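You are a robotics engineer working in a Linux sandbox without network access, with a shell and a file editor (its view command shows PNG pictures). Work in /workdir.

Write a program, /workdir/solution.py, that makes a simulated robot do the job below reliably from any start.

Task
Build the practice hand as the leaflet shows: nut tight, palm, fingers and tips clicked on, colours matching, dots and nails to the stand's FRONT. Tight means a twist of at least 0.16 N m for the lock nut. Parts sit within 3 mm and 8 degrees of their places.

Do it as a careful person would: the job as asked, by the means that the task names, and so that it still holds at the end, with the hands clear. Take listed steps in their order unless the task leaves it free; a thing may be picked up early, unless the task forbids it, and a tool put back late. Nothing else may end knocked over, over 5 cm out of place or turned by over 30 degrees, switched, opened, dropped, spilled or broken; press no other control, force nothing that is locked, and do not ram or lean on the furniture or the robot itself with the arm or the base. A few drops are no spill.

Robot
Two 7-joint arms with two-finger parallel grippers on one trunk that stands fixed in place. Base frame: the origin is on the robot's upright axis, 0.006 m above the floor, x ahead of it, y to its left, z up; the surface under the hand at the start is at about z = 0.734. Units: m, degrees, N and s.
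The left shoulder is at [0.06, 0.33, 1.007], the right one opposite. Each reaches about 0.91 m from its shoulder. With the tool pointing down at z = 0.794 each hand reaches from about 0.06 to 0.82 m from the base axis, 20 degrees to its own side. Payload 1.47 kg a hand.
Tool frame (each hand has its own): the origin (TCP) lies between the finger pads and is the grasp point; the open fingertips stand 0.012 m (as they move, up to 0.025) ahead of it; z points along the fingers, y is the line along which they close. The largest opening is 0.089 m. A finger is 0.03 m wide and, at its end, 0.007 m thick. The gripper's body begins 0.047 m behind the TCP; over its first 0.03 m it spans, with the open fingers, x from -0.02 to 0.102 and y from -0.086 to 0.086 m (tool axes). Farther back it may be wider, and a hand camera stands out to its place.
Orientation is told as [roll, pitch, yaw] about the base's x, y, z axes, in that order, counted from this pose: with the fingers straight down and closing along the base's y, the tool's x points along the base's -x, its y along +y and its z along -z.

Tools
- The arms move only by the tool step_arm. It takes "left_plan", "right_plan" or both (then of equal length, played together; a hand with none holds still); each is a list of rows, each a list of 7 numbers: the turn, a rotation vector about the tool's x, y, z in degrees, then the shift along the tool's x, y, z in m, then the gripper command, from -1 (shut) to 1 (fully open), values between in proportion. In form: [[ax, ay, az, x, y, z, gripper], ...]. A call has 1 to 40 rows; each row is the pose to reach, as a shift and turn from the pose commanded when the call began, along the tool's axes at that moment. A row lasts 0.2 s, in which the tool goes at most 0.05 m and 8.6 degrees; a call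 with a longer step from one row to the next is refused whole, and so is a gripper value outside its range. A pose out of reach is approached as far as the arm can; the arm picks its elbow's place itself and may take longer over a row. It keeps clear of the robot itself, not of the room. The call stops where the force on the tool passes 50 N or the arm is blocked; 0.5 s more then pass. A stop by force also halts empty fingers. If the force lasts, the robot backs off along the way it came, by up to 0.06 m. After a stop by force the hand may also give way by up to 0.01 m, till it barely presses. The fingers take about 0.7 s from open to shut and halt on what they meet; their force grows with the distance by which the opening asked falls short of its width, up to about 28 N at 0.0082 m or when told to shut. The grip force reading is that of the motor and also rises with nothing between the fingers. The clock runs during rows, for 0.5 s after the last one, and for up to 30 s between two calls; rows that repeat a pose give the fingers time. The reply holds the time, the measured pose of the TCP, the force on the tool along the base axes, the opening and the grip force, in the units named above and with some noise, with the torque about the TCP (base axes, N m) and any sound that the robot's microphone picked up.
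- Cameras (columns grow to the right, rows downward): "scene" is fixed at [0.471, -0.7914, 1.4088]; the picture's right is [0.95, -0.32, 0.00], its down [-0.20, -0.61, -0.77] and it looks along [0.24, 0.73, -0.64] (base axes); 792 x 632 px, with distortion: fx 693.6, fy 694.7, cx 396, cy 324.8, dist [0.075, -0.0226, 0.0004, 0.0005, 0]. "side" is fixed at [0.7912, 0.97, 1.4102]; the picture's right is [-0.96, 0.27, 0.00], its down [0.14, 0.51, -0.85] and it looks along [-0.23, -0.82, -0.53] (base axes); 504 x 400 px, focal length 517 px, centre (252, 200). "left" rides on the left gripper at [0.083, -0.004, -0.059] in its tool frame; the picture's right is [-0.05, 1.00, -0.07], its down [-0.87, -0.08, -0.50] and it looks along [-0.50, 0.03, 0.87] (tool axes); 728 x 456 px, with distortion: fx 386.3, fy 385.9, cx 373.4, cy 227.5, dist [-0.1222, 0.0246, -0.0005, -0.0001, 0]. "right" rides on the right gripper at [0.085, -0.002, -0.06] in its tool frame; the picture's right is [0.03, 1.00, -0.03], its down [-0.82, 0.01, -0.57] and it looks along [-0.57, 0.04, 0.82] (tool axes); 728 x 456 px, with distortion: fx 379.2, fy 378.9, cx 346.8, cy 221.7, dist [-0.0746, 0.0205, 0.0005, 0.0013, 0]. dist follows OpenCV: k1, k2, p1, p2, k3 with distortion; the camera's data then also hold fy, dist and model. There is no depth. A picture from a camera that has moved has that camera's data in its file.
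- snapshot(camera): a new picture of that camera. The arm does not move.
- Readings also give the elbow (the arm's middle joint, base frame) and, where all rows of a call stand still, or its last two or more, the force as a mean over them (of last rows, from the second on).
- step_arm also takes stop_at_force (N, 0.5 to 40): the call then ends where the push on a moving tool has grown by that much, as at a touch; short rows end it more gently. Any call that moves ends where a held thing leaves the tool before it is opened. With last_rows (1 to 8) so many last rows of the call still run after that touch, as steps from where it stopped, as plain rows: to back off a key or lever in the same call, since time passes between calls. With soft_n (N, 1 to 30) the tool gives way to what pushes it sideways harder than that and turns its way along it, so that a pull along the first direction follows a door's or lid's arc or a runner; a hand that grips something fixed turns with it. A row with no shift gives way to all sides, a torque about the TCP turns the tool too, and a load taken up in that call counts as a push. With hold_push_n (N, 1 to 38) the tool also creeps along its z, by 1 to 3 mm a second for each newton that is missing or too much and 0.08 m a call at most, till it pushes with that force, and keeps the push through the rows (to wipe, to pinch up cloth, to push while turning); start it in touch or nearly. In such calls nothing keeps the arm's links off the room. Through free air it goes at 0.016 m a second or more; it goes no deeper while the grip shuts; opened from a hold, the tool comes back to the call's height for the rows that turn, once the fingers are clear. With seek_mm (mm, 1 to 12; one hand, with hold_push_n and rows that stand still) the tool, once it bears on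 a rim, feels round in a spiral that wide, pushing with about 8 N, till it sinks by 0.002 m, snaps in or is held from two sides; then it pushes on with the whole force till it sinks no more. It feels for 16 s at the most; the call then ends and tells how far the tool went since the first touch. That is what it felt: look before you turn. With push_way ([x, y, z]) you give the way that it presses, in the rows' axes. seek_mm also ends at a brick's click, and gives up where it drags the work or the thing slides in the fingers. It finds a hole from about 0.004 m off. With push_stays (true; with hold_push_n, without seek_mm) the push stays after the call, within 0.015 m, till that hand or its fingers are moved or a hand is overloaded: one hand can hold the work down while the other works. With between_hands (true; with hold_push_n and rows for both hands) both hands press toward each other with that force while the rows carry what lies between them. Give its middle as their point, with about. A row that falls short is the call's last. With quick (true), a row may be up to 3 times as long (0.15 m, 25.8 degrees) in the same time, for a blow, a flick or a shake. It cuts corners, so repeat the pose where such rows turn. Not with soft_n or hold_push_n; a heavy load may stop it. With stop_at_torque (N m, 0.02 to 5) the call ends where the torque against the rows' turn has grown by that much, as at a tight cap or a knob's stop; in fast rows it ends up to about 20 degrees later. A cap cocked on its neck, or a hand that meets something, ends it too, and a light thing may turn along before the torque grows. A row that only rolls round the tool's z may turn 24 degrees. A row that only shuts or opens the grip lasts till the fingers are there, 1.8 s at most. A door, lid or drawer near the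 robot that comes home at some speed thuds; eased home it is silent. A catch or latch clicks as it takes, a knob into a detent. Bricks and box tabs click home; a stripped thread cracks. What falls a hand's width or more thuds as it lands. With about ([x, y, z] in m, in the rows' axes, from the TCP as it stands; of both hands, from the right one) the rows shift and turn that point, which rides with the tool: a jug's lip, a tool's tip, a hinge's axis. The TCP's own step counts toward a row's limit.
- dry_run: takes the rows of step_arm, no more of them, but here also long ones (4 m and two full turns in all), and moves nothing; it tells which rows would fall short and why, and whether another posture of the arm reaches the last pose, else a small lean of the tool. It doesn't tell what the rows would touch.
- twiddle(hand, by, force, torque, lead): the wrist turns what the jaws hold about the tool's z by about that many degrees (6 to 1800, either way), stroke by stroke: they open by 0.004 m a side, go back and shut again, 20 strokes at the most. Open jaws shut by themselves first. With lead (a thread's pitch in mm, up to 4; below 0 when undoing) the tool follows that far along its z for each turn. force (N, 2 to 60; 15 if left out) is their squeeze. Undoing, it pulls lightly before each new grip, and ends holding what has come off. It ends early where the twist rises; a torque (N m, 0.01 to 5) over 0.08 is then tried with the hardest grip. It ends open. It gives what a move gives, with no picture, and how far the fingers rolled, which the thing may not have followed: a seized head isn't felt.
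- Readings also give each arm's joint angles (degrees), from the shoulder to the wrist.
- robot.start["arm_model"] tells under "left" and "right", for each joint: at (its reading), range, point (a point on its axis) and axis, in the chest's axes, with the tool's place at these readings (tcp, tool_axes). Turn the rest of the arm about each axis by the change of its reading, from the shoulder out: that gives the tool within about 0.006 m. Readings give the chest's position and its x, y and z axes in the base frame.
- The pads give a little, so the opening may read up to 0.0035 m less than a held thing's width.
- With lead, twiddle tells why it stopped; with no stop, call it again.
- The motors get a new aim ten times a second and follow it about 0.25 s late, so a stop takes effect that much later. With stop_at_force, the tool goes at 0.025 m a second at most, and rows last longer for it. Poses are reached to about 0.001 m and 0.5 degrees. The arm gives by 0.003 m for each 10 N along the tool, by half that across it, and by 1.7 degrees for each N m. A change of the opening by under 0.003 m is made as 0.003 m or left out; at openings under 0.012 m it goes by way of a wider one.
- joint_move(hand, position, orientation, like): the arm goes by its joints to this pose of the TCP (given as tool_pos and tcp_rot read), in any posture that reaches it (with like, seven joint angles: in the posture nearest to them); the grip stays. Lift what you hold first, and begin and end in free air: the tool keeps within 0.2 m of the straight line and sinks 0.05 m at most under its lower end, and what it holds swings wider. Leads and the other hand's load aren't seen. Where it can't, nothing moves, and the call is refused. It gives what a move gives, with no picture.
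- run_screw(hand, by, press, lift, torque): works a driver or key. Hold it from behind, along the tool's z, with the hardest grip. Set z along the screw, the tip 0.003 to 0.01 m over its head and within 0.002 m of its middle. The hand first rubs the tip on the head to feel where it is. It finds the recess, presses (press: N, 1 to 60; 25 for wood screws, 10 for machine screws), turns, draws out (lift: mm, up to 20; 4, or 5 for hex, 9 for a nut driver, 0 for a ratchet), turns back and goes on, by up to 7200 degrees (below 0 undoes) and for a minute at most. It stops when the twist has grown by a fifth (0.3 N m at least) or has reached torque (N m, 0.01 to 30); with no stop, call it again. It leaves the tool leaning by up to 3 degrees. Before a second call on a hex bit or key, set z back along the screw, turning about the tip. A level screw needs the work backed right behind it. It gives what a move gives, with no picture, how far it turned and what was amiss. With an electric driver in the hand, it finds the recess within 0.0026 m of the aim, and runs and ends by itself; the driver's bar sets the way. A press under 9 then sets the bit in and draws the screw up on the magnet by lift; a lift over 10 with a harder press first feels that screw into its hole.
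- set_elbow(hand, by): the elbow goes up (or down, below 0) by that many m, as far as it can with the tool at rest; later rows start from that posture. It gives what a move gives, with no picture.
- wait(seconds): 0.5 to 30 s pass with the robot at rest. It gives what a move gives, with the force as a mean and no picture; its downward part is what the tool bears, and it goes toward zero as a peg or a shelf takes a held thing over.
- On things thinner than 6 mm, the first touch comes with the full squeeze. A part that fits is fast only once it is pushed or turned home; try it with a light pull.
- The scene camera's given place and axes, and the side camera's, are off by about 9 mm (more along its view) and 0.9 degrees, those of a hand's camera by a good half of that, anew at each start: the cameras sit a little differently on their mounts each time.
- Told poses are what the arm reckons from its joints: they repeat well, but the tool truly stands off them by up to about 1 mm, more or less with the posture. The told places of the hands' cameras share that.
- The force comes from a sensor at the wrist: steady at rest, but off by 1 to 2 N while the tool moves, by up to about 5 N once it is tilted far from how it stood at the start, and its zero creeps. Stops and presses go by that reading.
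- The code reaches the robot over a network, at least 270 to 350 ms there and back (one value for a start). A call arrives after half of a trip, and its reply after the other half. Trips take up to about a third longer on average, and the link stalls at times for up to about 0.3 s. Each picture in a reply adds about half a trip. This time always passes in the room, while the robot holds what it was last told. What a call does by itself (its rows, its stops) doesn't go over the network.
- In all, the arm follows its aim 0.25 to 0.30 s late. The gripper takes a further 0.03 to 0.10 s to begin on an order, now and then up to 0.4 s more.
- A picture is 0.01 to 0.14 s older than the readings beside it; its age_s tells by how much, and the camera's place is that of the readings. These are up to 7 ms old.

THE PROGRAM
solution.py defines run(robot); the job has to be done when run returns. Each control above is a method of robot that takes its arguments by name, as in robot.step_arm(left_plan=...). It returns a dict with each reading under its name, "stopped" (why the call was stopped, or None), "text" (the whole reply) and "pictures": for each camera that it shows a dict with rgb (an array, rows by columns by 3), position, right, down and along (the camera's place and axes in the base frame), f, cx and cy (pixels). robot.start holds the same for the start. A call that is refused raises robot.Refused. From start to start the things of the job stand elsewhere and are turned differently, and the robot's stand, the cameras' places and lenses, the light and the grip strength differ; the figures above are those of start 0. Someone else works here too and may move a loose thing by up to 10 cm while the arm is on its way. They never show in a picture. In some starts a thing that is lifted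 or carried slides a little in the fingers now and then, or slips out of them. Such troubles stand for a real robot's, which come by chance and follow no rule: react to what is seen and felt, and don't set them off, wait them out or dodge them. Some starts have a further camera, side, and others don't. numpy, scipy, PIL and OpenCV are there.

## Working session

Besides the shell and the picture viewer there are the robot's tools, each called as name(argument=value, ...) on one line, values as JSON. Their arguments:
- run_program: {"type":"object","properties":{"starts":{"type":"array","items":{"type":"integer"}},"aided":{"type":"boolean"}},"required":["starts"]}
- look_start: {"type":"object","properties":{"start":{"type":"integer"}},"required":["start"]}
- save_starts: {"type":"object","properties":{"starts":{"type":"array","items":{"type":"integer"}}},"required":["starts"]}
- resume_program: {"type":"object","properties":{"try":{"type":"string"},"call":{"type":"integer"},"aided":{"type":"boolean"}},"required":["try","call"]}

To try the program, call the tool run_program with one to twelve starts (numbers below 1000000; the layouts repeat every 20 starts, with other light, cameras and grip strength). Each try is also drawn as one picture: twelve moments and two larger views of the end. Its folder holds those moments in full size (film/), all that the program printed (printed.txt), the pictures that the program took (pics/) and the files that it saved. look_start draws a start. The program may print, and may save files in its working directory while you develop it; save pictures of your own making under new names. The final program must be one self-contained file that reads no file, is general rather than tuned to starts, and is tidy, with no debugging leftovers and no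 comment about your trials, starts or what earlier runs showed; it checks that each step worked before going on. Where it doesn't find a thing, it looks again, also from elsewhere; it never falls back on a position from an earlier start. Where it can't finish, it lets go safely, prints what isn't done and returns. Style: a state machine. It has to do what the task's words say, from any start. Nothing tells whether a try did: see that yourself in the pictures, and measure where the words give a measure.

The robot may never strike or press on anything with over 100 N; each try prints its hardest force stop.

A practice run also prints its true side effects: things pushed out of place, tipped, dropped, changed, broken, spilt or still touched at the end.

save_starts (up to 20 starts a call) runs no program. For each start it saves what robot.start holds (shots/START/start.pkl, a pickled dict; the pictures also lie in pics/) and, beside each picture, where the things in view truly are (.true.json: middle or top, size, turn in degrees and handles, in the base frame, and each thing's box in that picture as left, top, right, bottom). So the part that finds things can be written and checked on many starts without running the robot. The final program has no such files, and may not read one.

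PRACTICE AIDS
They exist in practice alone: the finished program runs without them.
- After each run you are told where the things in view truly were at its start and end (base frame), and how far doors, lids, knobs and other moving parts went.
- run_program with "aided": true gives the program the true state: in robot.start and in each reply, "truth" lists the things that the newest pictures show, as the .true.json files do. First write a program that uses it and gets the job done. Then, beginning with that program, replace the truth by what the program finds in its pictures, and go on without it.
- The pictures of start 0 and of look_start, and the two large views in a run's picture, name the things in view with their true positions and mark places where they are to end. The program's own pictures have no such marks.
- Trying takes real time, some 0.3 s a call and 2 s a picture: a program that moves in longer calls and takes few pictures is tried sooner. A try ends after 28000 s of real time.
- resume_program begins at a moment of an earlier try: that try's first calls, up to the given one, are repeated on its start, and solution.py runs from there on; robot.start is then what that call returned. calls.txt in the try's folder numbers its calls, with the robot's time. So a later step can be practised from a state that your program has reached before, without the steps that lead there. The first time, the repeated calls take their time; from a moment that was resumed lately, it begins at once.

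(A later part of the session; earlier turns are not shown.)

```bash
cd /workdir && cat dev/shapefit.py dev/ba.py dev/mont.py; cat solution.py | tail -150
```

```text
exec(open('../src/a_geometry.py').read());exec(open('../src/b_solids.py').read());exec(open('../src/e_view.py').read())
import pickle,sys,json
from mont import mont
np.set_printoptions(precision=2,suppress=True,linewidth=170)
log=pickle.load(open('/workdir/runs/004_start0/log.pkl','rb'))
cal,R1,P1=pickle.load(open('/workdir/dev/ba4.pkl','rb'))
VS=[]
for i,p in enumerate(log):
    v=View(p);j=max(i-14,0);v.pose=pose(R1[j],P1[j]*1e3);v.cam=p['cam'];VS.append(v)
masks={h:cv2.dilate((np.percentile([p['rgb'].max(2) for p in log[14:] if p['cam']==h],80,axis=0)<85).astype(np.uint8),np.ones((15,15)))==0 for h in HANDS}
def contour(shape,T,view,sp=2.5,mask=True):
    eye=apply(inv(T),view.pose[:3,3]);out=[];o=0
    for pc in shape.solids+shape.marks:
        n=len(pc.corners);o+=n
        mk=isinstance(pc,Mark)
        if pc.colour is None or mk and unit(eye-pc.middle)@pc.normal<pc.steep: continue
        uv=view.project(pc.corners,T);h=cv2.convexHull(uv.astype(np.float32),returnPoints=False)[:,0];g=np.roll(h,-1)
        e=uv[g]-uv[h];L=norm(e);c=np.r_[0,np.cumsum(L)];m=int(min(c[-1]/sp,200))+1
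        s=(np.arange(m)+.5)/m*c[-1];k=np.searchsorted(c,s)-1;t=(s-c[k])/np.maximum(L[k],1e-9)
        P=pc.corners[h[k]]*(1-t[:,None])+pc.corners[g[k]]*t[:,None];N=unit(e[k][:,::-1]*[1,-1])
        u=view.project(P,T);ok=view.inside(u,6)
        if mask: ok[ok]=masks[view.cam][u[ok,1].astype(int),u[ok,0].astype(int)]
        for q in shape.solids:
            if q is pc or (mk and q.distance(pc.middle)<0.3): continue
            ok&=~q.crossed(P,eye,0.3 if not mk else -0.3,behind=q.colour==pc.colour)
        out.append(np.c_[h[k]+o-n,g[k]+o-n,t,N,u][ok])
    return np.vstack(out)
MIX=np.array([[.33,.33,.33],[1,-1,0],[.5,.5,-1]]).T
def measure(view,u,N,L):
    s=np.arange(-L-1.5,L+1.6,.5);tang=N[:,::-1]*[1,-1]
    pr=sum(view.sample(u[:,None]+tang[:,None]*a+N[:,None]*s[:,None]) for a in(-1,0,1))/3@MIX
    g=norm(pr[:,4:]-pr[:,:-4]);s=s[2:-2]
    pk=(g[:,1:-1]>=g[:,:-2])&(g[:,1:-1]>g[:,2:]);sc=pk*g[:,1:-1]*np.exp(-.5*(s[1:-1]/L*1.3)**2);k=sc.argmax(1)+1;r=np.arange(len(k))
    a,b,c=g[r,k-1],g[r,k],g[r,k+1]
    return s[k]+.25*np.clip((a-c)/np.minimum(a-2*b+c,-1e-9),-1,1),np.clip((b-.04)/.15,0,1)*(sc.max(1)>0)
allv=lambda sh:np.vstack([p.corners for p in sh.solids+sh.marks])
def fitshape(build,par,items,Ls=(8,6,5,4,3,3,2,2,2,2),sig=1.0,mask=True,psig=None):
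    # items: [T, views, pose sigmas, key]
    keys=list(par);x0=np.array([par[k] for k in keys],float);x=x0.copy();n=len(x)
    S=np.array([(psig or {}).get(k,sig) for k in keys])
    for it,L in enumerate(Ls):
        rows=[];rs=[];ws=[]
        for ii,itm in enumerate(items):
            T,views,ps,key=itm
            B=lambda x:build(dict(zip(keys,x)),key)
            sh=B(x);V=allv(sh);dV=[allv(B(x+np.eye(n)[k]*.01)) for k in range(n)];m=apply(T,sh.middle)
            dT=[about(turn(d[:3]),m)@shift(d[3:])@T for d in np.eye(6)*.01]
            for v in views:
                c=contour(sh,T,v,mask=mask)
                if len(c)<5: continue
                i,j,t,N,u=c[:,0].astype(int),c[:,1].astype(int),c[:,2:3],c[:,3:5],c[:,5:]
                r,w=measure(v,u,N,L);f=lambda V,T:((v.project(V[i]*(1-t)+V[j]*t,T)-u)*N).sum(1)
                f0=f(V,T);J=np.zeros((len(r),n+6*len(items)))
                for k in range(n): J[:,k]=(f(dV[k],T)-f0)/.01
                for k in range(6): J[:,n+6*ii+k]=(f(V,dT[k])-f0)/.01
                rows.append(J);rs.append(r);ws.append(w)
        J=np.vstack(rows);r=np.concatenate(rs);w=np.concatenate(ws)
        pr=np.r_[1/(S*(0.02 if it<2 else 1))**2,np.concatenate([1/np.array(i[2],float)**2 for i in items])];d=np.zeros(len(pr))
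        for _ in range(4):
            W=w/(1+((r-J@d)/(L/4))**2)
            d=np.linalg.solve((J.T*W)@J+np.diag(pr),(J.T*W)@r-pr*np.r_[(x-x0)*(it>=2),np.zeros(6*len(items))])
        x+=d[:n]
        for ii,itm in enumerate(items):
            e=d[n+6*ii:n+6*ii+6];itm[0]=about(turn(e[:3]),apply(itm[0],build(dict(zip(keys,x)),itm[3]).middle))@shift(e[3:])@itm[0]
    par=dict(zip(keys,map(float,x.round(2))));print(par,'med',np.median(abs(r[w>.3])).round(2),len(r))
    for T,_,_,key in items: print('  ',key,T[:3,3],'mid',apply(T,build(par,key).middle),'yaw %.1f'%heading(T[:3,0]),'up in part',(T[2,:3]*100))
    return par
def show(sh,T,v,px=300,mask=True):
    c=contour(sh,T,v,3,mask);u=v.project(sh.corners,T);m=(u.min(0)+u.max(0))/2;s=px/((u.max(0)-u.min(0)).max()+10)
    im=cv2.warpAffine(v.rgb,np.array([[s,0,px/2-s*m[0]],[0,s,px/2-s*m[1]]]),(px,px),flags=cv2.INTER_CUBIC)
    for q in (c[:,5:]-m)*s+px/2: cv2.circle(im,(int(q[0]*16),int(q[1]*16)),12,(0,255,0),-1,cv2.LINE_AA,4)
    return im
def peg(x,z,h,a,b,c=2,d=.8,col='white'): return Solid(col,box((x-a,x+a),(-b,b),(z,z+h-c)),box((x-a+d,x+a-d),(d-b,b-d),(z+h,)))
def dot(col,x,y,z,r): return Mark(col,ring(r,r,0,16)[:,[0,2,1]]+[x,y,z],-Y)
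FREE=[30]*3+[30]*3;UP=[1e-3,1e-3,30,30,30,1e-3];ROUND=[1e-3,1e-3,1e-3,30,30,1e-3]
def near(c,d=270): return [v for v in VS[15:] if norm(v.pose[:3,3]-c)<d and v.inside(v.project(np.array(c,float)),30)]
import pickle,sys,numpy as np,cv2,itertools,time
from scipy.optimize import least_squares
from scipy import sparse
from base0 import *
np.set_printoptions(precision=3,suppress=True,linewidth=160)
log=pickle.load(open('/workdir/runs/004_start0/log.pkl','rb'))
V=[p for p in log[14:]]
sift=cv2.SIFT_create(1500,contrastThreshold=0.015,enable_precise_upscale=True)
masks={h:cv2.dilate((np.percentile([p['rgb'].max(2) for p in V if p['cam']==h],80,axis=0)<85).astype(np.uint8),np.ones((21,21)))==0 for h in('left','right')}
for p in V:
    k,d=sift.detectAndCompute(cv2.cvtColor(p['rgb'],cv2.COLOR_RGB2GRAY),masks[p['cam']].astype(np.uint8))
    p['uv']=np.array([a.pt for a in k]);p['d']=np.sqrt(d/d.sum(1,keepdims=True))
    K=np.array([[p['f'],0,p['cx']-.5],[0,p['fy'],p['cy']-.5],[0,0,1]])
    p['n']=cv2.undistortPointsIter(p['uv'][:,None],K,p['dist'],None,None,(3,30,1e-8))[:,0]
    p['R']=Rot.from_matrix(np.c_[p['right'],p['down'],p['along']]).as_matrix()
def samp(a,b,t):
    n=np.cross(t,a);m=np.cross(t,b)
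    return (n*b).sum(1)/np.sqrt((n*n).sum(1)+(m*m).sum(1))*380
def ray(n): r=np.c_[n,np.ones(len(n))]; return r/np.linalg.norm(r,axis=1)[:,None]
M=[]
for i,j in itertools.combinations(range(len(V)),2):
    a,b=V[i],V[j]
    if a['along']@b['along']<0.6: continue
    S=a['d']@b['d'].T; k=S.argmax(1); s=np.sort(S,1)[:,-2:]; D=np.sqrt(np.maximum(2-2*s,0))
    ok=(D[:,1]<0.7*D[:,0])&(S.argmax(0)[k]==np.arange(len(k)))
    na,nb=a['n'][ok],b['n'][k[ok]]
    e=samp(ray(na)@a['R'].T,ray(nb)@b['R'].T,(b['position']-a['position'])[None])
    ok=abs(e)<25
    if ok.sum()>12: M+= [(i,j,x,y) for x,y in zip(na[ok],nb[ok])]
I=np.array([m[0] for m in M]);J=np.array([m[1] for m in M]);NA=np.array([m[2] for m in M]);NB=np.array([m[3] for m in M])
print(len(M))
C=np.array([p['cam']=='right' for p in V]).astype(int);R=np.array([p['R'] for p in V]);P=np.array([p['position'] for p in V]);n=len(V)
def poses(x):
    c=x[:18].reshape(2,9)[C];d=c[:,:6]+(x[18:].reshape(n,6) if len(x)>18 else 0)
    return R@rv(d[:,:3]),P+np.einsum('nij,nj->ni',R,d[:,3:6])*1e-3,c[:,6:]
def res(x,wi,sc):
    R1,P1,k=poses(x)
    f=lambda N,I:np.einsum('nij,nj->ni',R1[I],ray((N-k[I,:2]/380)/(1+k[I,2:]/380)))
    e=samp(f(NA,I),f(NB,J),P1[J]-P1[I])
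    res.e=e
    e=np.sign(e)*np.sqrt(np.log1p((e/sc)**2))*sc/0.3
    return np.r_[e,x[:18].reshape(2,9)[:,6:].ravel()*wi,(x[18:].reshape(-1,6)/[.1,.1,.1,.6,.6,.6]).ravel()]
x=np.zeros(18)
for sc in(5,1.5,0.7): x=least_squares(res,x,args=(1e3,sc)).x
print(x.reshape(2,9),np.median(abs(res.e)))
A=sparse.lil_matrix((len(M)+6+6*n,18+6*n),dtype=int);A[:len(M)+6,:18]=1
for k in range(6): A[np.arange(len(M)),18+6*I+k]=1;A[np.arange(len(M)),18+6*J+k]=1
A[len(M)+6+np.arange(6*n),18+np.arange(6*n)]=1
x=np.r_[x,np.zeros(6*n)]
from scipy.optimize._numdiff import approx_derivative,group_columns
A=A.tocsr();G=group_columns(A)
for wi in(0.3,1e3):
    for it in range(12):
        r=res(x,wi,1e3);w=np.r_[1/(1+(res.e/0.5)**2),np.ones(len(r)-len(M))]
        Jm=approx_derivative(res,x,method='2-point',abs_step=1e-4,sparsity=(A,G),args=(wi,1e3)); JW=Jm.multiply(w[:,None]).T
        x=x-np.linalg.solve((JW@Jm).toarray(),JW@r)
    res(x,wi,1)
    print(x[:18].reshape(2,9),np.median(abs(res.e)),x[18:].reshape(n,6).std(0))
R1,P1,_=poses(x)
for h in (0,1):
    D=np.einsum('nij,nj->ni',R,x[18:].reshape(n,6)[:,3:])[C==h];print('world shift',D.mean(0),D.std(0))
    D=np.einsum('nij,nj->ni',R,x[18:].reshape(n,6)[:,:3])[C==h];print('world rot',D.mean(0),D.std(0))
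pickle.dump((x[:18].reshape(2,9),R1,P1),open('ba4.pkl','wb'))
for h in ('left','right'):
  T=[]
  for p in V:
    if p['cam']==h:
        Rt=rpy2R(p['read'][h+'_tcp_rot']);T.append(np.r_[Rt.T@(p['position']-p['read'][h+'_tool_pos'])*1e3,Rot.from_matrix(Rt.T@p['R']).as_rotvec(degrees=True)])
  print(h,np.mean(T,0),np.std(T,0))
print(np.array([np.r_[p['position']*1e3,p['along']*57.3,np.array(p['read']['right_tool_pos'])*1e3,p['read']['right_tcp_rot']] for p in log[:15:2]]))
import sys,pickle,numpy as np,cv2
def mont(ims,cols,out,sc=1.0,rot=True,labels=None):
    L=[]
    for i,im in enumerate(ims):
        if rot: im=im[::-1,::-1]
        im=cv2.resize(np.ascontiguousarray(im),None,fx=sc,fy=sc,interpolation=cv2.INTER_CUBIC if sc>1 else cv2.INTER_AREA)
        cv2.putText(im,str(labels[i] if labels else i),(4,16),0,0.5,(255,255,0),1)
        L.append(im)
    h=max(i.shape[0] for i in L);w=max(i.shape[1] for i in L)
    rows=(len(L)+cols-1)//cols
    W=np.zeros((rows*h,cols*w,3),np.uint8)
    for i,im in enumerate(L): W[i//cols*h:i//cols*h+im.shape[0],i%cols*w:i%cols*w+im.shape[1]]=im
    cv2.imwrite(out,W[...,::-1])
if __name__=='__main__':
    log=pickle.load(open(sys.argv[1]+'/log.pkl','rb'))
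    idx=[int(a) for a in sys.argv[4:]]
    mont([log[i]['rgb'] for i in idx],int(sys.argv[2]),'/workdir/v/m.png',float(sys.argv[3]),labels=idx)
import time, pickle, json
import numpy as np, cv2
from scipy.spatial.transform import Rotation as Rot
R0=np.diag([-1.,1.,-1.])
def rpy2R(r): return Rot.from_euler('xyz',r,degrees=True).as_matrix()@R0
def R2rpy(R): return Rot.from_matrix(R@R0).as_euler('xyz',degrees=True)
def unit(v): v=np.asarray(v,float); return v/np.linalg.norm(v)
def rv(v): return Rot.from_rotvec(v,degrees=True).as_matrix()
class Bot:
    def __init__(s,robot):
        s.r=robot; s.last=robot.start; s.g={'left':1.,'right':1.}; s.log=[]
    def pose(s,h): return np.array(s.last[h+'_tool_pos']),rpy2R(s.last[h+'_tcp_rot'])
    def call(s,name,**k):
        t=time.time()
        r=getattr(s.r,name)(**k)
        if 'left_tool_pos' in r: s.last=r
        s.dt=time.time()-t
        return r
    def move(s,h,p,R=None,g=None,v=0.04,w=8.,hold=0,**k):
        p0,Rc=s.pose(h)
        if R is None: R=Rc
        if g is not None: s.g[h]=g
        d=Rc.T@(np.asarray(p)-p0); a=Rot.from_matrix(Rc.T@R).as_rotvec(degrees=True)
        n=max(1,int(np.ceil(max(np.linalg.norm(d)/v,np.linalg.norm(a)/w))))
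        n=min(n,40-hold)
        rows=[[*map(float,a*i/n),*map(float,d*i/n),s.g[h]] for i in range(1,n+1)]
        rows+= [rows[-1]]*hold
        return s.call('step_arm',**{h+'_plan':rows},**k)
    def snap(s,c,tag=''):
        r=s.call('snapshot',camera=c)
        p=dict(r['pictures'][c]); p['cam']=c; p['tag']=tag
        p['read']={k:v for k,v in s.last.items() if k not in('pictures','text')}
        p['truth']=r.get('truth')
        s.log.append(p)
        return p
    def save(s): pickle.dump(s.log,open('log.pkl','wb'))
CAMP=np.array([0.084,-0.003,-0.06]); CAMA=unit([-0.54,0,0.84])
def look(target,dist,az,el):
    # camera looks along heading az, el degrees below the horizon
    R=rv([0,0,az])@rv([0,-(57.3-el),0])@R0
    c=np.asarray(target)-dist*(R@CAMA)
    return c-R@CAMP,R
UPPER=np.array([0.0525,0,0.293]); FORE=np.array([-0.0775,0,0.3425]); HAND=np.array([-0.076,0,0.247])
LOW=np.array([-175,-116,-175,-3,-175,-95,-175.]); HIGH=np.array([175,118,175,181,175,178,175.])
SH={'left':np.array([0.06,0.33,1.007]),'right':np.array([0.06,-0.33,1.007])}
SG={'left':np.array([-1,1,-1,1,-1,1,-1.]),'right':np.ones(7)}
FLIP=np.diag([-1.,-1.,1.])
def rot(ax,a):
    a=np.radians(np.asarray(a,float)); c,s=np.cos(a),np.sin(a); R=np.zeros(a.shape+(3,3)); i,j=(ax+1)%3,(ax+2)%3
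    R[...,ax,ax]=1; R[...,i,i]=c; R[...,j,j]=c; R[...,i,j]=-s; R[...,j,i]=s; return R
def wrap(a): return (a+180)%360-180
def fk(h,q):
    q=np.asarray(q)*SG[h]
    R3=rot(2,q[...,0])@rot(1,q[...,1])@rot(2,q[...,2]); R4=R3@rot(1,q[...,3]); R6=R4@rot(2,q[...,4])@rot(1,q[...,5])
    E=SH[h]+R3@UPPER; W=E+R4@FORE
    return W+R6@HAND,R6@rot(2,q[...,6])@FLIP,E,W
def ik(h,p,R,step=3.):
    q7=np.repeat(np.arange(-174,175,step),2); sg=np.tile([1,-1],len(q7)//2)
    R6=R@FLIP@rot(2,-q7); w=p-R6@HAND-SH[h]; d=np.linalg.norm(w,axis=1); w=w/d[:,None]
    a,b=np.linalg.norm(UPPER),np.linalg.norm(FORE)
    with np.errstate(invalid='ignore'):
        q4=np.degrees(np.arccos((d*d-a*a-b*b)/(2*a*b))+np.arctan2(UPPER[0],UPPER[2])-np.arctan2(FORE[0],FORE[2]))
        w3=UPPER+rot(1,q4)@FORE; al=np.degrees(np.arctan2(w3[:,0],w3[:,2])); ga=np.radians(q4-al)
        wx=(w*R6[:,:,0]).sum(1); wz=(w*R6[:,:,2]).sum(1)
        q6=wrap(np.degrees(np.arctan2(-wx,wz)+sg*np.arccos(np.cos(ga)/np.hypot(wx,wz))))
    ok=np.isfinite(q6); q7,R6,w,q4,al,q6=q7[ok],R6[ok],w[ok],q4[ok],al[ok],q6[ok]
    f=(R6@rot(1,-q6))[:,:,2]; y=np.cross(w,f); y/=np.linalg.norm(y,axis=1)[:,None]
    R3=np.stack([np.cross(y,w),y,w],2)@rot(1,-al); R4=R3@rot(1,q4)
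    q5=np.degrees(np.arctan2(-(R4[:,:,0]*R6[:,:,1]).sum(1),(R4[:,:,1]*R6[:,:,1]).sum(1)))
    q1=np.degrees(np.arctan2(R3[:,1,2],R3[:,0,2])); q2=np.degrees(np.arccos(R3[:,2,2])); q3=np.degrees(np.arctan2(R3[:,2,1],-R3[:,2,0]))
    Q=np.r_[np.c_[q1,q2,q3,q4,q5,q6,q7],np.c_[wrap(q1+180),-q2,wrap(q3+180),q4,q5,q6,q7]]*SG[h]
    return Q[((Q>LOW+5)&(Q<HIGH-5)).all(1)]
def best(h,p,R):
    Q=ik(h,p,R)
    if not len(Q): return None
    _,_,E,W=fk(h,Q)
    c=-E[:,2]*3+(((Q-(LOW+HIGH)/2)/((HIGH-LOW)/2))**4).sum(1)
    return Q[np.argmin(c)]
def jmove(b,h,p,R):
    q=best(h,p,R)
    if q is None: print('no ik',h,np.round(p,3)); return False
    t=b.last['time_s']
    try:
        r=b.call('joint_move',hand=h,position=[float(x) for x in p],orientation=[float(x) for x in R2rpy(R)],like=[float(x) for x in q])
    except b.r.Refused as e:
        print('refused',h,np.round(p,3),q.round(0),str(e)[:300]); return False
    p1,R1=b.pose(h)
    print('jm',h,q.round(0),(r[h+'_joint angles']-q).round(1),((p1-p)*1e3).round(1),Rot.from_matrix(R.T@R1).as_rotvec(degrees=True).round(2),r['stopped'],round(r['time_s']-t,1),round(b.dt,1))
    return True
def tool(z,x):
    z=unit(z); y=unit(np.cross(z,x)); return np.stack([np.cross(y,z),y,z],1)
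def aim(target,dist,az,el,roll=0):
    R=rv([0,0,az])@rv([0,-(57.3-el),0])@R0@rv(CAMA*roll)
    c=np.asarray(target)-dist*(R@rv([0,0,0])@unit(CAMA+[0.15,0,0.1]))
    return c-R@CAMP,R
def run(robot):
    np.set_printoptions(suppress=True,linewidth=200)
    b=Bot(robot)
    T={t['name']:t for t in robot.start['truth']}
    b.move('left',[0.42,0.40,1.1]); b.move('right',[0.42,-0.33,1.1])
    HL=(np.array([0.5,0.36,1.1]),tool([0.4,0,-1],[1,0,0])); HR=(np.array([0.5,-0.36,1.1]),tool([0.4,0,-1],[1,0,0]))
    jmove(b,'left',*HL); jmove(b,'right',*HR)
    P=np.array([0.58,0.15,1.0])
    jmove(b,'left',P,tool([0,0,-1],[1,0,0]))
    jmove(b,'right',*aim(P+[0,0,0.07],0.27,90,0,-90))
    for a in (0,-45,-90,-135,45,90):
        jmove(b,'left',P,rv([0,0,a])@tool([0,0,-1],[1,0,0]))
        for g in ((1,0,-0.5,-1) if a in(0,-90,90) else (1,)):
            b.call('step_arm',left_plan=[[0,0,0,0,0,0,g]])
            b.snap('right',f'grip {a} {g}')
    b.call('step_arm',left_plan=[[0,0,0,0,0,0,1]])
    jmove(b,'left',*HL); jmove(b,'right',*HR)
    obs=[(np.array(t['centre'][:2]),max(t['size'][:2])/2,t['foot_top_z'][1]) for t in T.values() if 'size' in t]+[(np.array([0.695,0.015]),0.03,0.85),(np.array([0.74,0.58]),0.16,0.88),(np.array([0.66,-0.58]),0.12,0.80)]
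    pts=np.array([[x,y,z] for x in(-.02,.02) for y in(-.06,0,.06) for z in(.025,-.02)]+[[x,y,z] for x in(-.08,0,.11) for y in(-.07,0,.07) for z in(-.05,-.1,-.16,-.25)])
    def clear(p,R):
        W=p+pts@R.T
        if W[:,2].min()<0.785 or ((W[:,0]-0.9)>(W[:,2]-0.76)).any(): return False
        return all(not((np.linalg.norm(W[:,:2]-c,axis=1)<r+0.04)&(W[:,2]<z+0.025)).any() for c,r,z in obs)
    def tour(h,tg,d,tag,views):
        for az,el in views:
            c=[]
            for roll in range(-180,180,30):
                p,R=aim(tg,d,az,el,roll)
                q=best(h,p,R) if clear(p,R) else None
                if q is not None and best(h,p+[0,0,0.08],R) is not None: c.append((abs(q-b.last[h+'_joint angles']).max()+abs(q[6])*.5,roll,p,R))
            if not c: continue
            _,_,p,R=min(c,key=lambda e:e[0])
            if jmove(b,h,p+[0,0,0.08],R):
                b.move(h,p,R,hold=1); b.snap(h,tag); b.move(h,p+[0,0,0.08],R)
    V=[(0,90),(0,60),(-50,50),(-100,55),(-160,65),(0,35),(0,15),(40,25),(50,50),(100,55),(150,65)]
    tour('right',np.array([0.743,-0.163,0.80]),0.22,'palm',V)
    tour('right',np.array([0.695,0.015,0.81]),0.20,'stand',V)
    tour('right',np.array([0.565,-0.14,0.75]),0.17,'tips',V)
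    tour('right',np.array([0.70,-0.39,0.75]),0.19,'tips2',V)
    tour('right',np.array([0.517,-0.298,0.77]),0.19,'sleeve',V[::2])
    jmove(b,'right',*HR)
    tour('left',np.array([0.695,0.015,0.81]),0.20,'stand',[(-a,e) for a,e in V])
    tour('left',np.array([0.76,0.30,0.77]),0.19,'fing',V)
    tour('left',np.array([0.75,0.16,0.77]),0.19,'fing2',[(-a,e) for a,e in V])
    tour('left',np.array([0.60,0.24,0.75]),0.19,'nut',V)
    b.save()
```

View /workdir/start0/pics/000_scene.png

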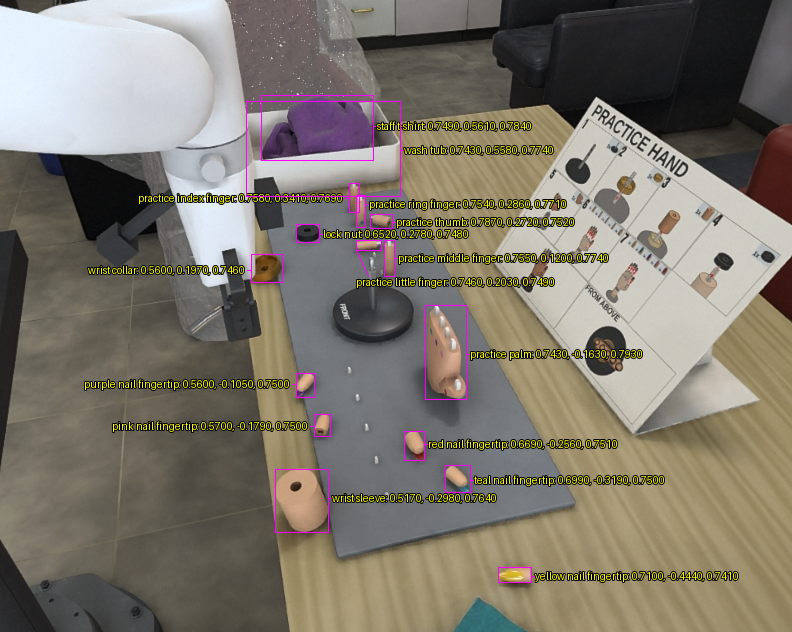

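```bash
cd /workdir && ls shots/0 shots/0/pics v; python -c "
import json
for t in json.load(open('shots/0/pics/000_scene.true.json')) if False else []: print(t)
"; cat shots/0/pics/*scene*true*.json | head -c 5000; cat dev/sf2.py dev/sf3.py dev/d4.py
```

```text
shots/0:
pics
start.pkl

shots/0/pics:
000_left.json
000_left.png
000_left.true.json
000_right.json
000_right.png
000_right.true.json
000_scene.json
000_scene.png
000_scene.true.json
000_side.json
000_side.png
000_side.true.json

v:
leaf.png
m.png
m2.png
sc0.jpg
sc1.jpg
sc2.jpg
sc3.jpg
{"time_s": 0.0, "things": [{"name": "wrist collar", "centre": [0.56, 0.197, 0.746], "size": [0.056, 0.054, 0.014], "yaw": -127.0, "tilt": 11, "foot_top_z": [0.732, 0.76], "box": [251, 254, 282, 282]}, {"name": "wrist sleeve", "centre": [0.517, -0.298, 0.764], "size": [0.047, 0.045, 0.052], "yaw": 105.0, "tilt": 10, "foot_top_z": [0.733, 0.794], "box": [275, 469, 328, 532]}, {"name": "lock nut", "centre": [0.652, 0.278, 0.748], "size": [0.042, 0.04, 0.012], "yaw": 5.0, "tilt": 0, "foot_top_z": [0.742, 0.754], "box": [296, 224, 319, 242]}, {"name": "practice palm", "centre": [0.743, -0.163, 0.793], "size": [0.12, 0.036, 0.102], "yaw": -94.0, "tilt": 0, "foot_top_z": [0.742, 0.844], "box": [425, 305, 466, 399]}, {"name": "practice thumb", "centre": [0.787, 0.272, 0.752], "size": [0.021, 0.02, 0.039], "yaw": -136.0, "tilt": 89, "foot_top_z": [0.742, 0.762], "box": [370, 214, 392, 228]}, {"name": "practice index finger", "centre": [0.758, 0.341, 0.769], "size": [0.018, 0.017, 0.055], "yaw": 104.0, "tilt": 0, "foot_top_z": [0.742, 0.797], "box": [349, 183, 359, 212]}, {"name": "practice middle finger", "centre": [0.755, 0.12, 0.774], "size": [0.019, 0.017, 0.064], "yaw": -98.0, "tilt": 0, "foot_top_z": [0.742, 0.806], "box": [384, 240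, 394, 276]}, {"name": "practice ring finger", "centre": [0.754, 0.286, 0.771], "size": [0.018, 0.017, 0.058], "yaw": 0.0, "tilt": 0, "foot_top_z": [0.742, 0.8], "box": [356, 195, 365, 227]}, {"name": "practice little finger", "centre": [0.746, 0.203, 0.749], "size": [0.016, 0.015, 0.043], "yaw": 82.0, "tilt": 90, "foot_top_z": [0.742, 0.757], "box": [356, 240, 381, 250]}, {"name": "red nail fingertip", "centre": [0.669, -0.256, 0.751], "size": [0.019, 0.019, 0.033], "yaw": 2.0, "tilt": 87, "foot_top_z": [0.741, 0.761], "box": [404, 431, 424, 460]}, {"name": "pink nail fingertip", "centre": [0.57, -0.179, 0.75], "size": [0.017, 0.016, 0.033], "yaw": 153.0, "tilt": 87, "foot_top_z": [0.741, 0.759], "box": [314, 414, 330, 436]}, {"name": "purple nail fingertip", "centre": [0.56, -0.105, 0.75], "size": [0.017, 0.017, 0.033], "yaw": -41.0, "tilt": 87, "foot_top_z": [0.741, 0.759], "box": [296, 373, 314, 397]}, {"name": "teal nail fingertip", "centre": [0.699, -0.319, 0.75], "size": [0.016, 0.016, 0.033], "yaw": 20.0, "tilt": 87, "foot_top_z": [0.741, 0.759], "box": [445, 465, 470, 492]}, {"name": "yellow nail fingertip", "centre": [0.71, -0.444, 0.741], "size": [0.015, 0.015, 0.033], "yaw": 75.0, "tilt": 98, "foot_top_z": [0.728, 0.753], "box": [498, 567, 531, 582]}, {"name": "staff t-shirt", "centre": [0.749, 0.561, 0.784], "corners": [[0.66, 0.648, 0.742], [0.628, 0.524, 0.748], [0.829, 0.468, 0.805], [0.858, 0.649, 0.753]], "top_z": 0.878, "own_corners": [[0.799, 0.657, 0.74], [0.778, 0.626, 0.739], [0.716, 0.66, 0.769], [0.731, 0.659, 0.742]], "lies_open": 0.12, "neck": [0.724, 0.504, 0.816], "box": [261, 95, 373, 160]}, {"name": "wash tub", "centre": [0.743, 0.558, 0.774], "size": [0.3, 0.23, 0.08], "yaw": -4.0, "tilt": 0, "foot_top_z": [0.734, 0.814], "box": [246, 101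, 400, 196]}]}exec(open('shapefit.py').read())
ims=[];zb=741.9
def stand(p,k):
    return Shape([Solid('black',ring(p['r'],p['r'],0,48),ring(p['r1'],p['r1'],p['h1'],48),ring(p['r2'],p['r2'],p['h2'],48)),Solid('steel',ring(p['rr'],p['rr'],18,16),ring(p['rr'],p['rr'],p['ht'],16)),peg(0,88,p['th'],p['ta'],p['tb'],col='steel')])
it=[[pose(rot(2,-94),[695,15,zb]),near([695,15,760],330),ROUND,0]]
p=fitshape(stand,dict(r=62,r1=62,h1=14,r2=58,h2=18,rr=5.5,ht=88,th=20,ta=4.7,tb=2.7),it,sig=2)
def palm(p,k):
    xs=[p['x0']+i*p['dx'] for i in range(4)]
    R=lambda i,z:ring(p[f'a{i}'],p[f'b{i}'],z,28,p['pw'],p.get(f'c{i}',0))
    Lb=lambda i,z:ring(p[f'la{i}'],p[f'lb{i}'],z,20,p['lpw'],p[f'lc{i}'])
    return Shape([Solid('skin',R(0,0),R(1,p['z1'])),Solid('skin',R(1,p['z1']),R(2,p['z2']),R(3,p['z3']),R(4,p['z4'])),Solid('skin',Lb(0,p['lz0']),Lb(1,p['lz1']),Lb(2,p['lz2']))]+[peg(x,p['z4'],p['ph'],p['pa'],p['pb']) for x in xs]+[peg(p['xt'],p['lz2'],p['ph'],p['pa'],p['pb'])],
      [dot('c',x,p['dy'],p['dz'],p['dr']) for x in xs]+[dot('c',p['txd'],p['ty'],p['tz'],p['dr'])])
par=dict(x0=-33,dx=22,xt=62,ph=12,pa=4,pb=2.5,pw=2.6,lpw=2.2,a0=24,b0=18,a1=25,b1=17,z1=12,a2=38,b2=15,z2=45,a3=44,b3=13,z3=78,a4=44,b4=10,z4=90,lc0=22,la0=6,lb0=8,lz0=14,lc1=52,la1=23,lb1=13,lz1=40,lc2=57,la2=19,lb2=11,lz2=46,dy=-13,dz=79,dr=4.5,txd=60,ty=-13,tz=34)
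it=[[pose(rot(2,-94),[743,-163,zb])@shift([-16,0,0]),VS[15:26]+[VS[i] for i in (26,27,30,31,35,36)],UP,0]]
for _ in range(2): par=fitshape(palm,par,it,Ls=(9,8,7,6,5,4,3,3,2,2),sig=2,psig=dict(pw=.3,lpw=.3))
ims+=[show(palm(par,0),it[0][0],VS[i],450) for i in(15,21,22,24)]
def reach(w): return np.sqrt(55**2-(w/2-9)**2)
def pads(p,w):
    e=reach(w)+p['e'];S=[];a,r=p['a'],p['r']
    out=np.array([[s*(a-r+r*np.cos(t)),e-r+r*np.sin(t)] for s in(1,-1) for t in np.radians([0,30,60,90])]+[[a,e-36],[-a,e-36]])
    for s in(1,-1):
        S+=[Solid('black',*[np.c_[out[:,0]*(1-d/16),np.full(10,s*(w/2+y)),out[:,1]-d] for y,d in((p['y0'],p['d0']),(p['ym'],0),(p['y1'],0))]),Solid('black',box((-p['ba'],p['ba']),(s*(w/2+6),s*(w/2+p['y2'])),(e-41,e-p['be']))),Solid(None,box((-18,18),(s*(w/2-1),s*(w/2+25)),(e-70,e-33)))]
    return Shape(S)
l3=pickle.load(open('/workdir/runs/003_start0/log.pkl','rb'))
it=[]
for c,h in enumerate(HANDS):
    M=[inv(pose(Rotation.from_euler('xyz',p['read'][h+'_tcp_rot'],degrees=True).as_matrix()@np.diag([-1,1,-1]),np.array(p['read'][h+'_tool_pos'])*1e3))@v.told for p,v in zip(log,VS) if p['cam']==h]
    M=pose(Rotation.from_matrix([m[:3,:3] for m in M]).mean().as_matrix(),np.mean(M,0)[:3,3])@pose(turn(cal[c,:3]),cal[c,3:6]);print(h,M[:3,3])
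    for p in l3[1:3]+l3[11:13]:
        if p['cam']==h:
            v=View(p);v.pose=M;it.append([WORLD.copy(),[v],[1e-3]*6,p['read'][h+'_gripper_width']*1e3])
p=fitshape(pads,dict(e=-30.0,a=16,r=4,y0=0,y1=6.5,ym=1.5,d0=.5,ba=9,y2=12,be=10),it,mask=False,psig=dict(e=.01,a=.01))
ims+=[show(pads(p,it[i][3]),it[i][0],it[i][1][0],450,False) for i in(0,2)]
mont(ims,4,'../v/m.png',rot=False)
exec(open('shapefit.py').read())
zb=741.9
def board(p,k):
    return Shape([Solid('grey',box((-p['L'],p['R']),(p['y0'],p['y1']),(-8,0))),Solid(None,ring(66,66,0),ring(66,66,22))])
it=[[pose(rot(2,-94),[695.7,14.9,zb]),VS[15:],[1e-3,1e-3,3,1e-3,1e-3,1e-3],0]]
p=fitshape(board,dict(L=390,R=390,y0=-130,y1=150),it,sig=2);B=it[0][0]
def pins(p,k):
    return Shape([Solid('white',ring(p['r'],p['r'],0,8)+[p[f'x{i}'],p['ya' if i<5 else 'yb'],0],ring(p['r'],p['r'],p['h'],8)+[p[f'x{i}'],p['ya' if i<5 else 'yb'],0]) for i in range(8)])
ims=[]
for i in (15,37,86,75):
    U,V=np.meshgrid(np.arange(-420,420,.5),np.arange(160,-140,-.5));im=cv2.remap(VS[i].rgb,VS[i].project(np.stack([U,V,U*0+4],-1),B).astype(np.float32),None,cv2.INTER_LINEAR);ims.append(im)
im=np.max(ims,0).astype(np.uint8)
for x in range(-400,420,50):
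    for y in range(-100,160,50): cv2.circle(im,((x+420)*2,(160-y)*2),2,(0,255,0) if x and y else (255,0,0),-1)
mont([im],1,'../v/m.png',rot=False)
import pickle,numpy as np,cv2
from base0 import *
from mont import mont
np.set_printoptions(precision=3,suppress=True,linewidth=160)
log=pickle.load(open('/workdir/runs/004_start0/log.pkl','rb'))
cal,R1,P1=pickle.load(open('/workdir/dev/ba4.pkl','rb'))
for i,p in enumerate(log):
    j=max(i-14,0); p['R']=R1[j];p['P']=P1[j]
def proj(p,X):
    c=(X-p['P'])@p['R'];x=c[...,0]/c[...,2];y=c[...,1]/c[...,2];r=x*x+y*y;k1,k2,p1,p2,_=p['dist'];d=1+k1*r+k2*r*r
    return np.stack([p['f']*(x*d+2*p1*x*y+p2*(r+2*x*x))+p['cx']-.5,p['fy']*(y*d+p1*(r+2*y*y)+2*p2*x*y)+p['cy']-.5],-1)
def plane(p,o,u,v,ur,vr,s,grid=10):
    U,Vv=np.meshgrid(np.arange(ur[0],ur[1],1/s),np.arange(vr[1],vr[0],-1/s))
    uv=proj(p,np.asarray(o)+(U[...,None]*u+Vv[...,None]*v)*1e-3).astype(np.float32)
    im=cv2.remap(p['rgb'],uv,None,cv2.INTER_CUBIC)
    if grid:
      for a in range(int(np.ceil(ur[0]/grid))*grid,ur[1],grid):
        for b in range(int(np.ceil(vr[0]/grid))*grid,vr[1],grid):
            cv2.circle(im,(int((a-ur[0])*s),int((vr[1]-b)*s)),2 if a==0 or b==0 else 1,(0,255,0) if a%50 or b%50 else (255,0,0),-1)
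    return im
def facing(p,c,r,s,grid=0):
    d=unit(np.asarray(c)-p['P']);u=unit(np.cross(d,[0,0,1]));v=np.cross(u,d)
    return plane(p,c,u,v,(-r,r),(-r,r),s,grid)
```

View /workdir/v/leaf.png

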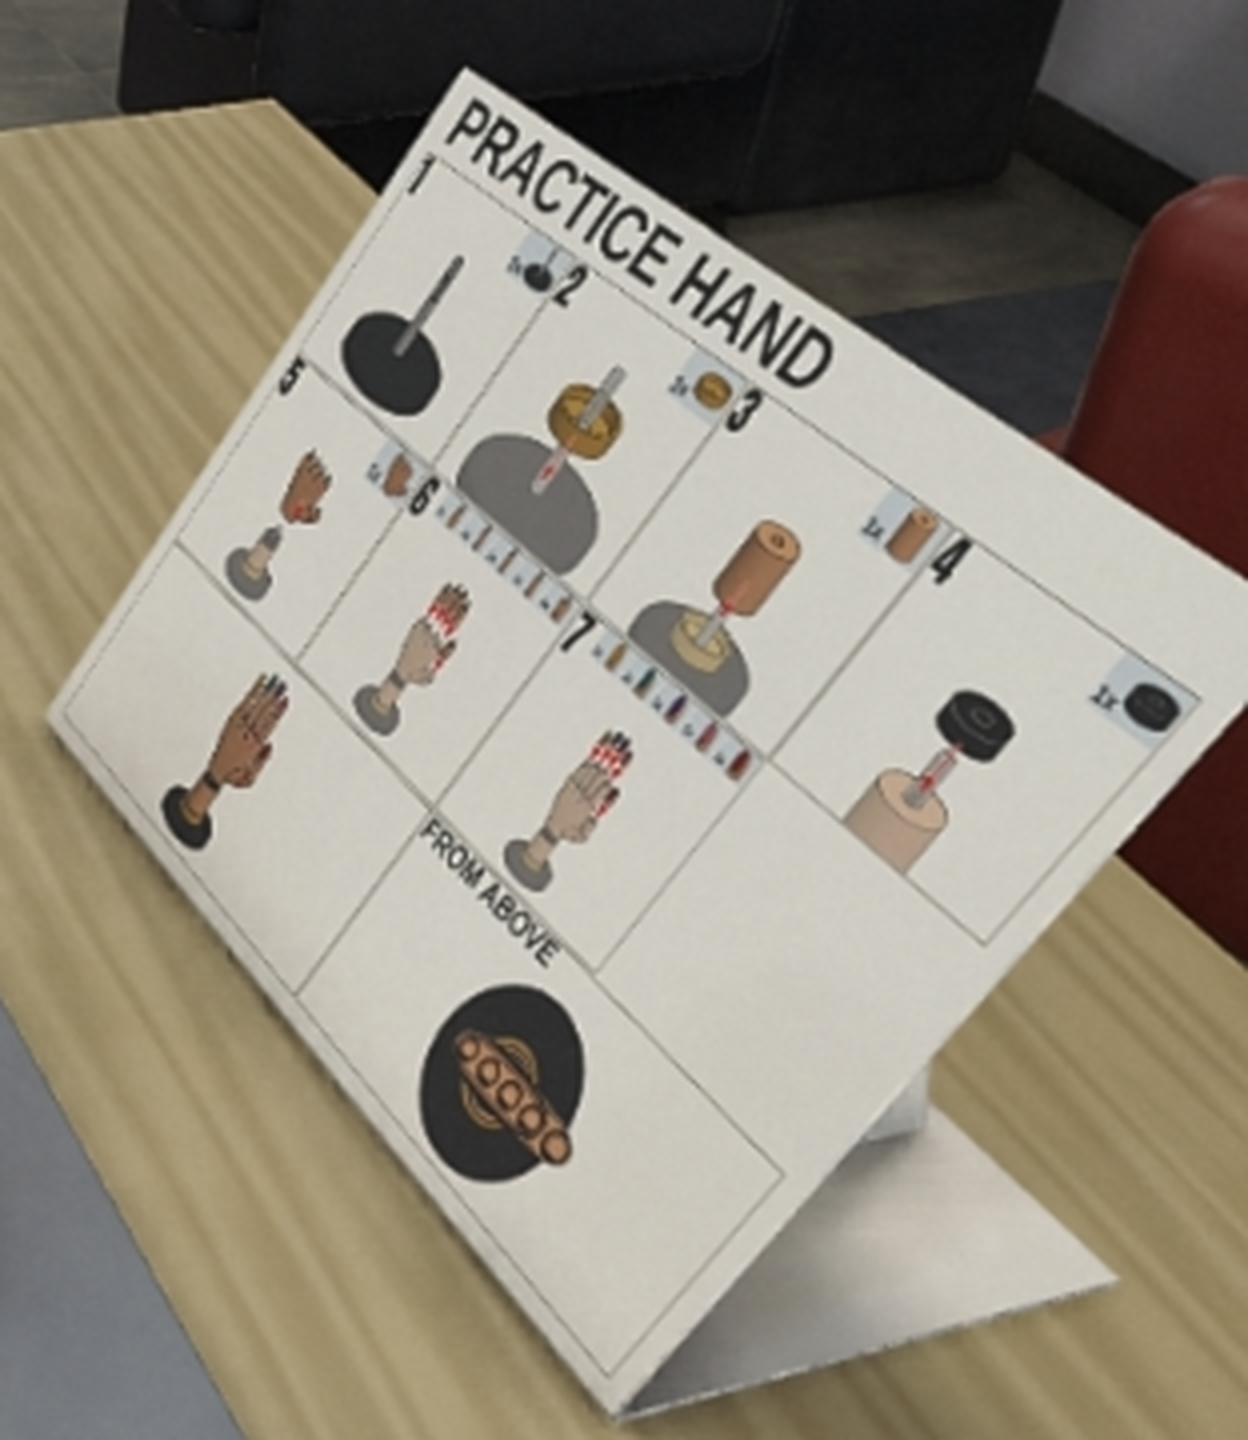

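```bash
cd /workdir/dev && python mont.py ../runs/004_start0 3 0.7 15 22 26 32 37 43 58 75 81 86 97 103
```

```text
(no output)
```

View /workdir/v/m.png

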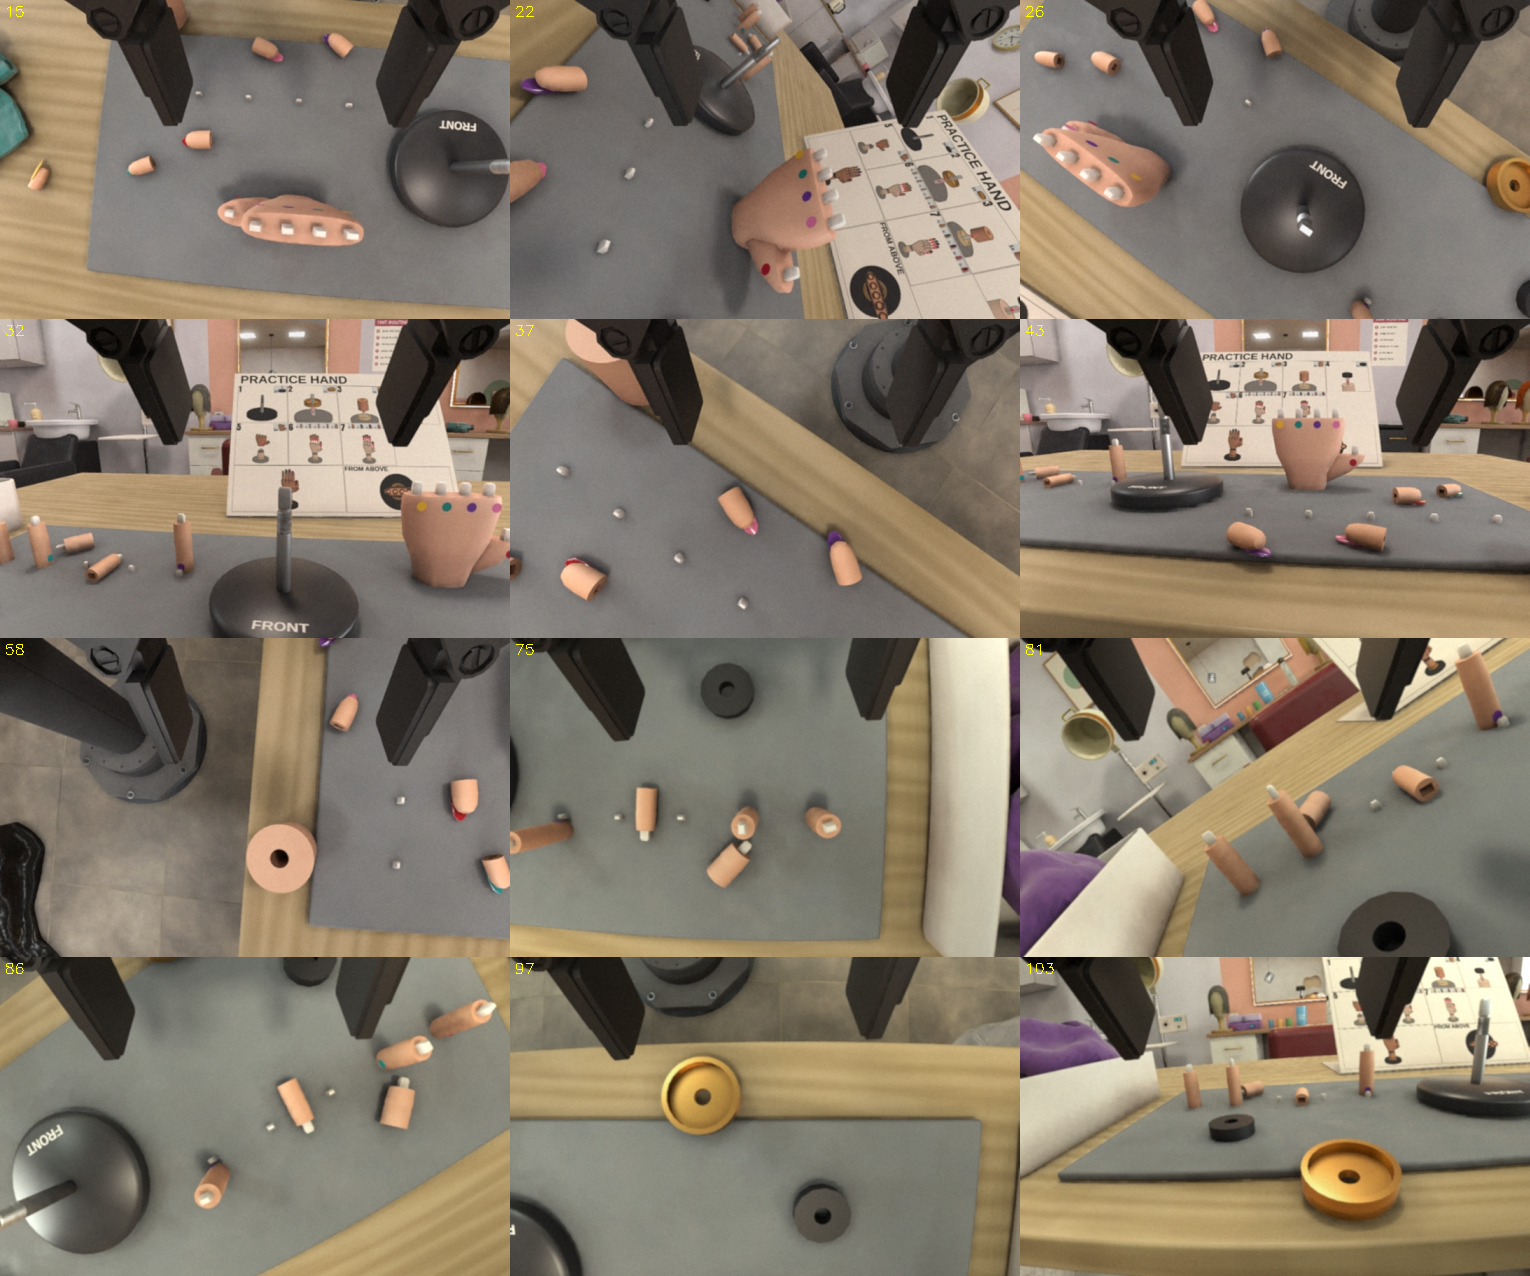

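save_starts(starts=[20,21,22,23,24,25,26,27,28,29,40,41,42,60,61,1000,1001,1002,1003,1004])

```text
shots/20: start.pkl, pics/000_scene.true.json, pics/000_right.true.json, pics/000_left.true.json, pics/000_side.true.json
shots/21: start.pkl, pics/000_scene.true.json, pics/000_right.true.json, pics/000_left.true.json, pics/000_side.true.json
shots/22: start.pkl, pics/000_scene.true.json, pics/000_right.true.json, pics/000_left.true.json, pics/000_side.true.json
shots/23: start.pkl, pics/000_scene.true.json, pics/000_right.true.json, pics/000_left.true.json, pics/000_side.true.json
shots/24: start.pkl, pics/000_scene.true.json, pics/000_right.true.json, pics/000_left.true.json, pics/000_side.true.json
shots/25: start.pkl, pics/000_scene.true.json, pics/000_right.true.json, pics/000_left.true.json, pics/000_side.true.json
shots/26: start.pkl, pics/000_scene.true.json, pics/000_right.true.json, pics/000_left.true.json, pics/000_side.true.json
shots/27: start.pkl, pics/000_scene.true.json, pics/000_right.true.json, pics/000_left.true.json, pics/000_side.true.json
shots/28: start.pkl, pics/000_scene.true.json, pics/000_right.true.json, pics/000_left.true.json, pics/000_side.true.json
shots/29: start.pkl, pics/000_scene.true.json, pics/000_right.true.json, pics/000_left.true.json, pics/000_side.true.json
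shots/40: start.pkl, pics/000_scene.true.json, pics/000_right.true.json, pics/000_left.true.json, pics/000_side.true.json
shots/41: start.pkl, pics/000_scene.true.json, pics/000_right.true.json, pics/000_left.true.json, pics/000_side.true.json
shots/42: start.pkl, pics/000_scene.true.json, pics/000_right.true.json, pics/000_left.true.json, pics/000_side.true.json
shots/60: start.pkl, pics/000_scene.true.json, pics/000_right.true.json, pics/000_left.true.json, pics/000_side.true.json
shots/61: start.pkl, pics/000_scene.true.json, pics/000_right.true.json, pics/000_left.true.json, pics/000_side.true.json
shots/1000: start.pkl, pics/000_scene.true.json, pics/000_right.true.json, pics/000_left.true.json, pics/000_side.true.json
shots/1001: start.pkl, pics/000_scene.true.json, pics/000_right.true.json, pics/000_left.true.json, pics/000_side.true.json
shots/1002: start.pkl, pics/000_scene.true.json, pics/000_right.true.json, pics/000_left.true.json, pics/000_side.true.json
shots/1003: start.pkl, pics/000_scene.true.json, pics/000_right.true.json, pics/000_left.true.json, pics/000_side.true.json
shots/1004: start.pkl, pics/000_scene.true.json, pics/000_right.true.json, pics/000_left.true.json, pics/000_side.true.json
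```

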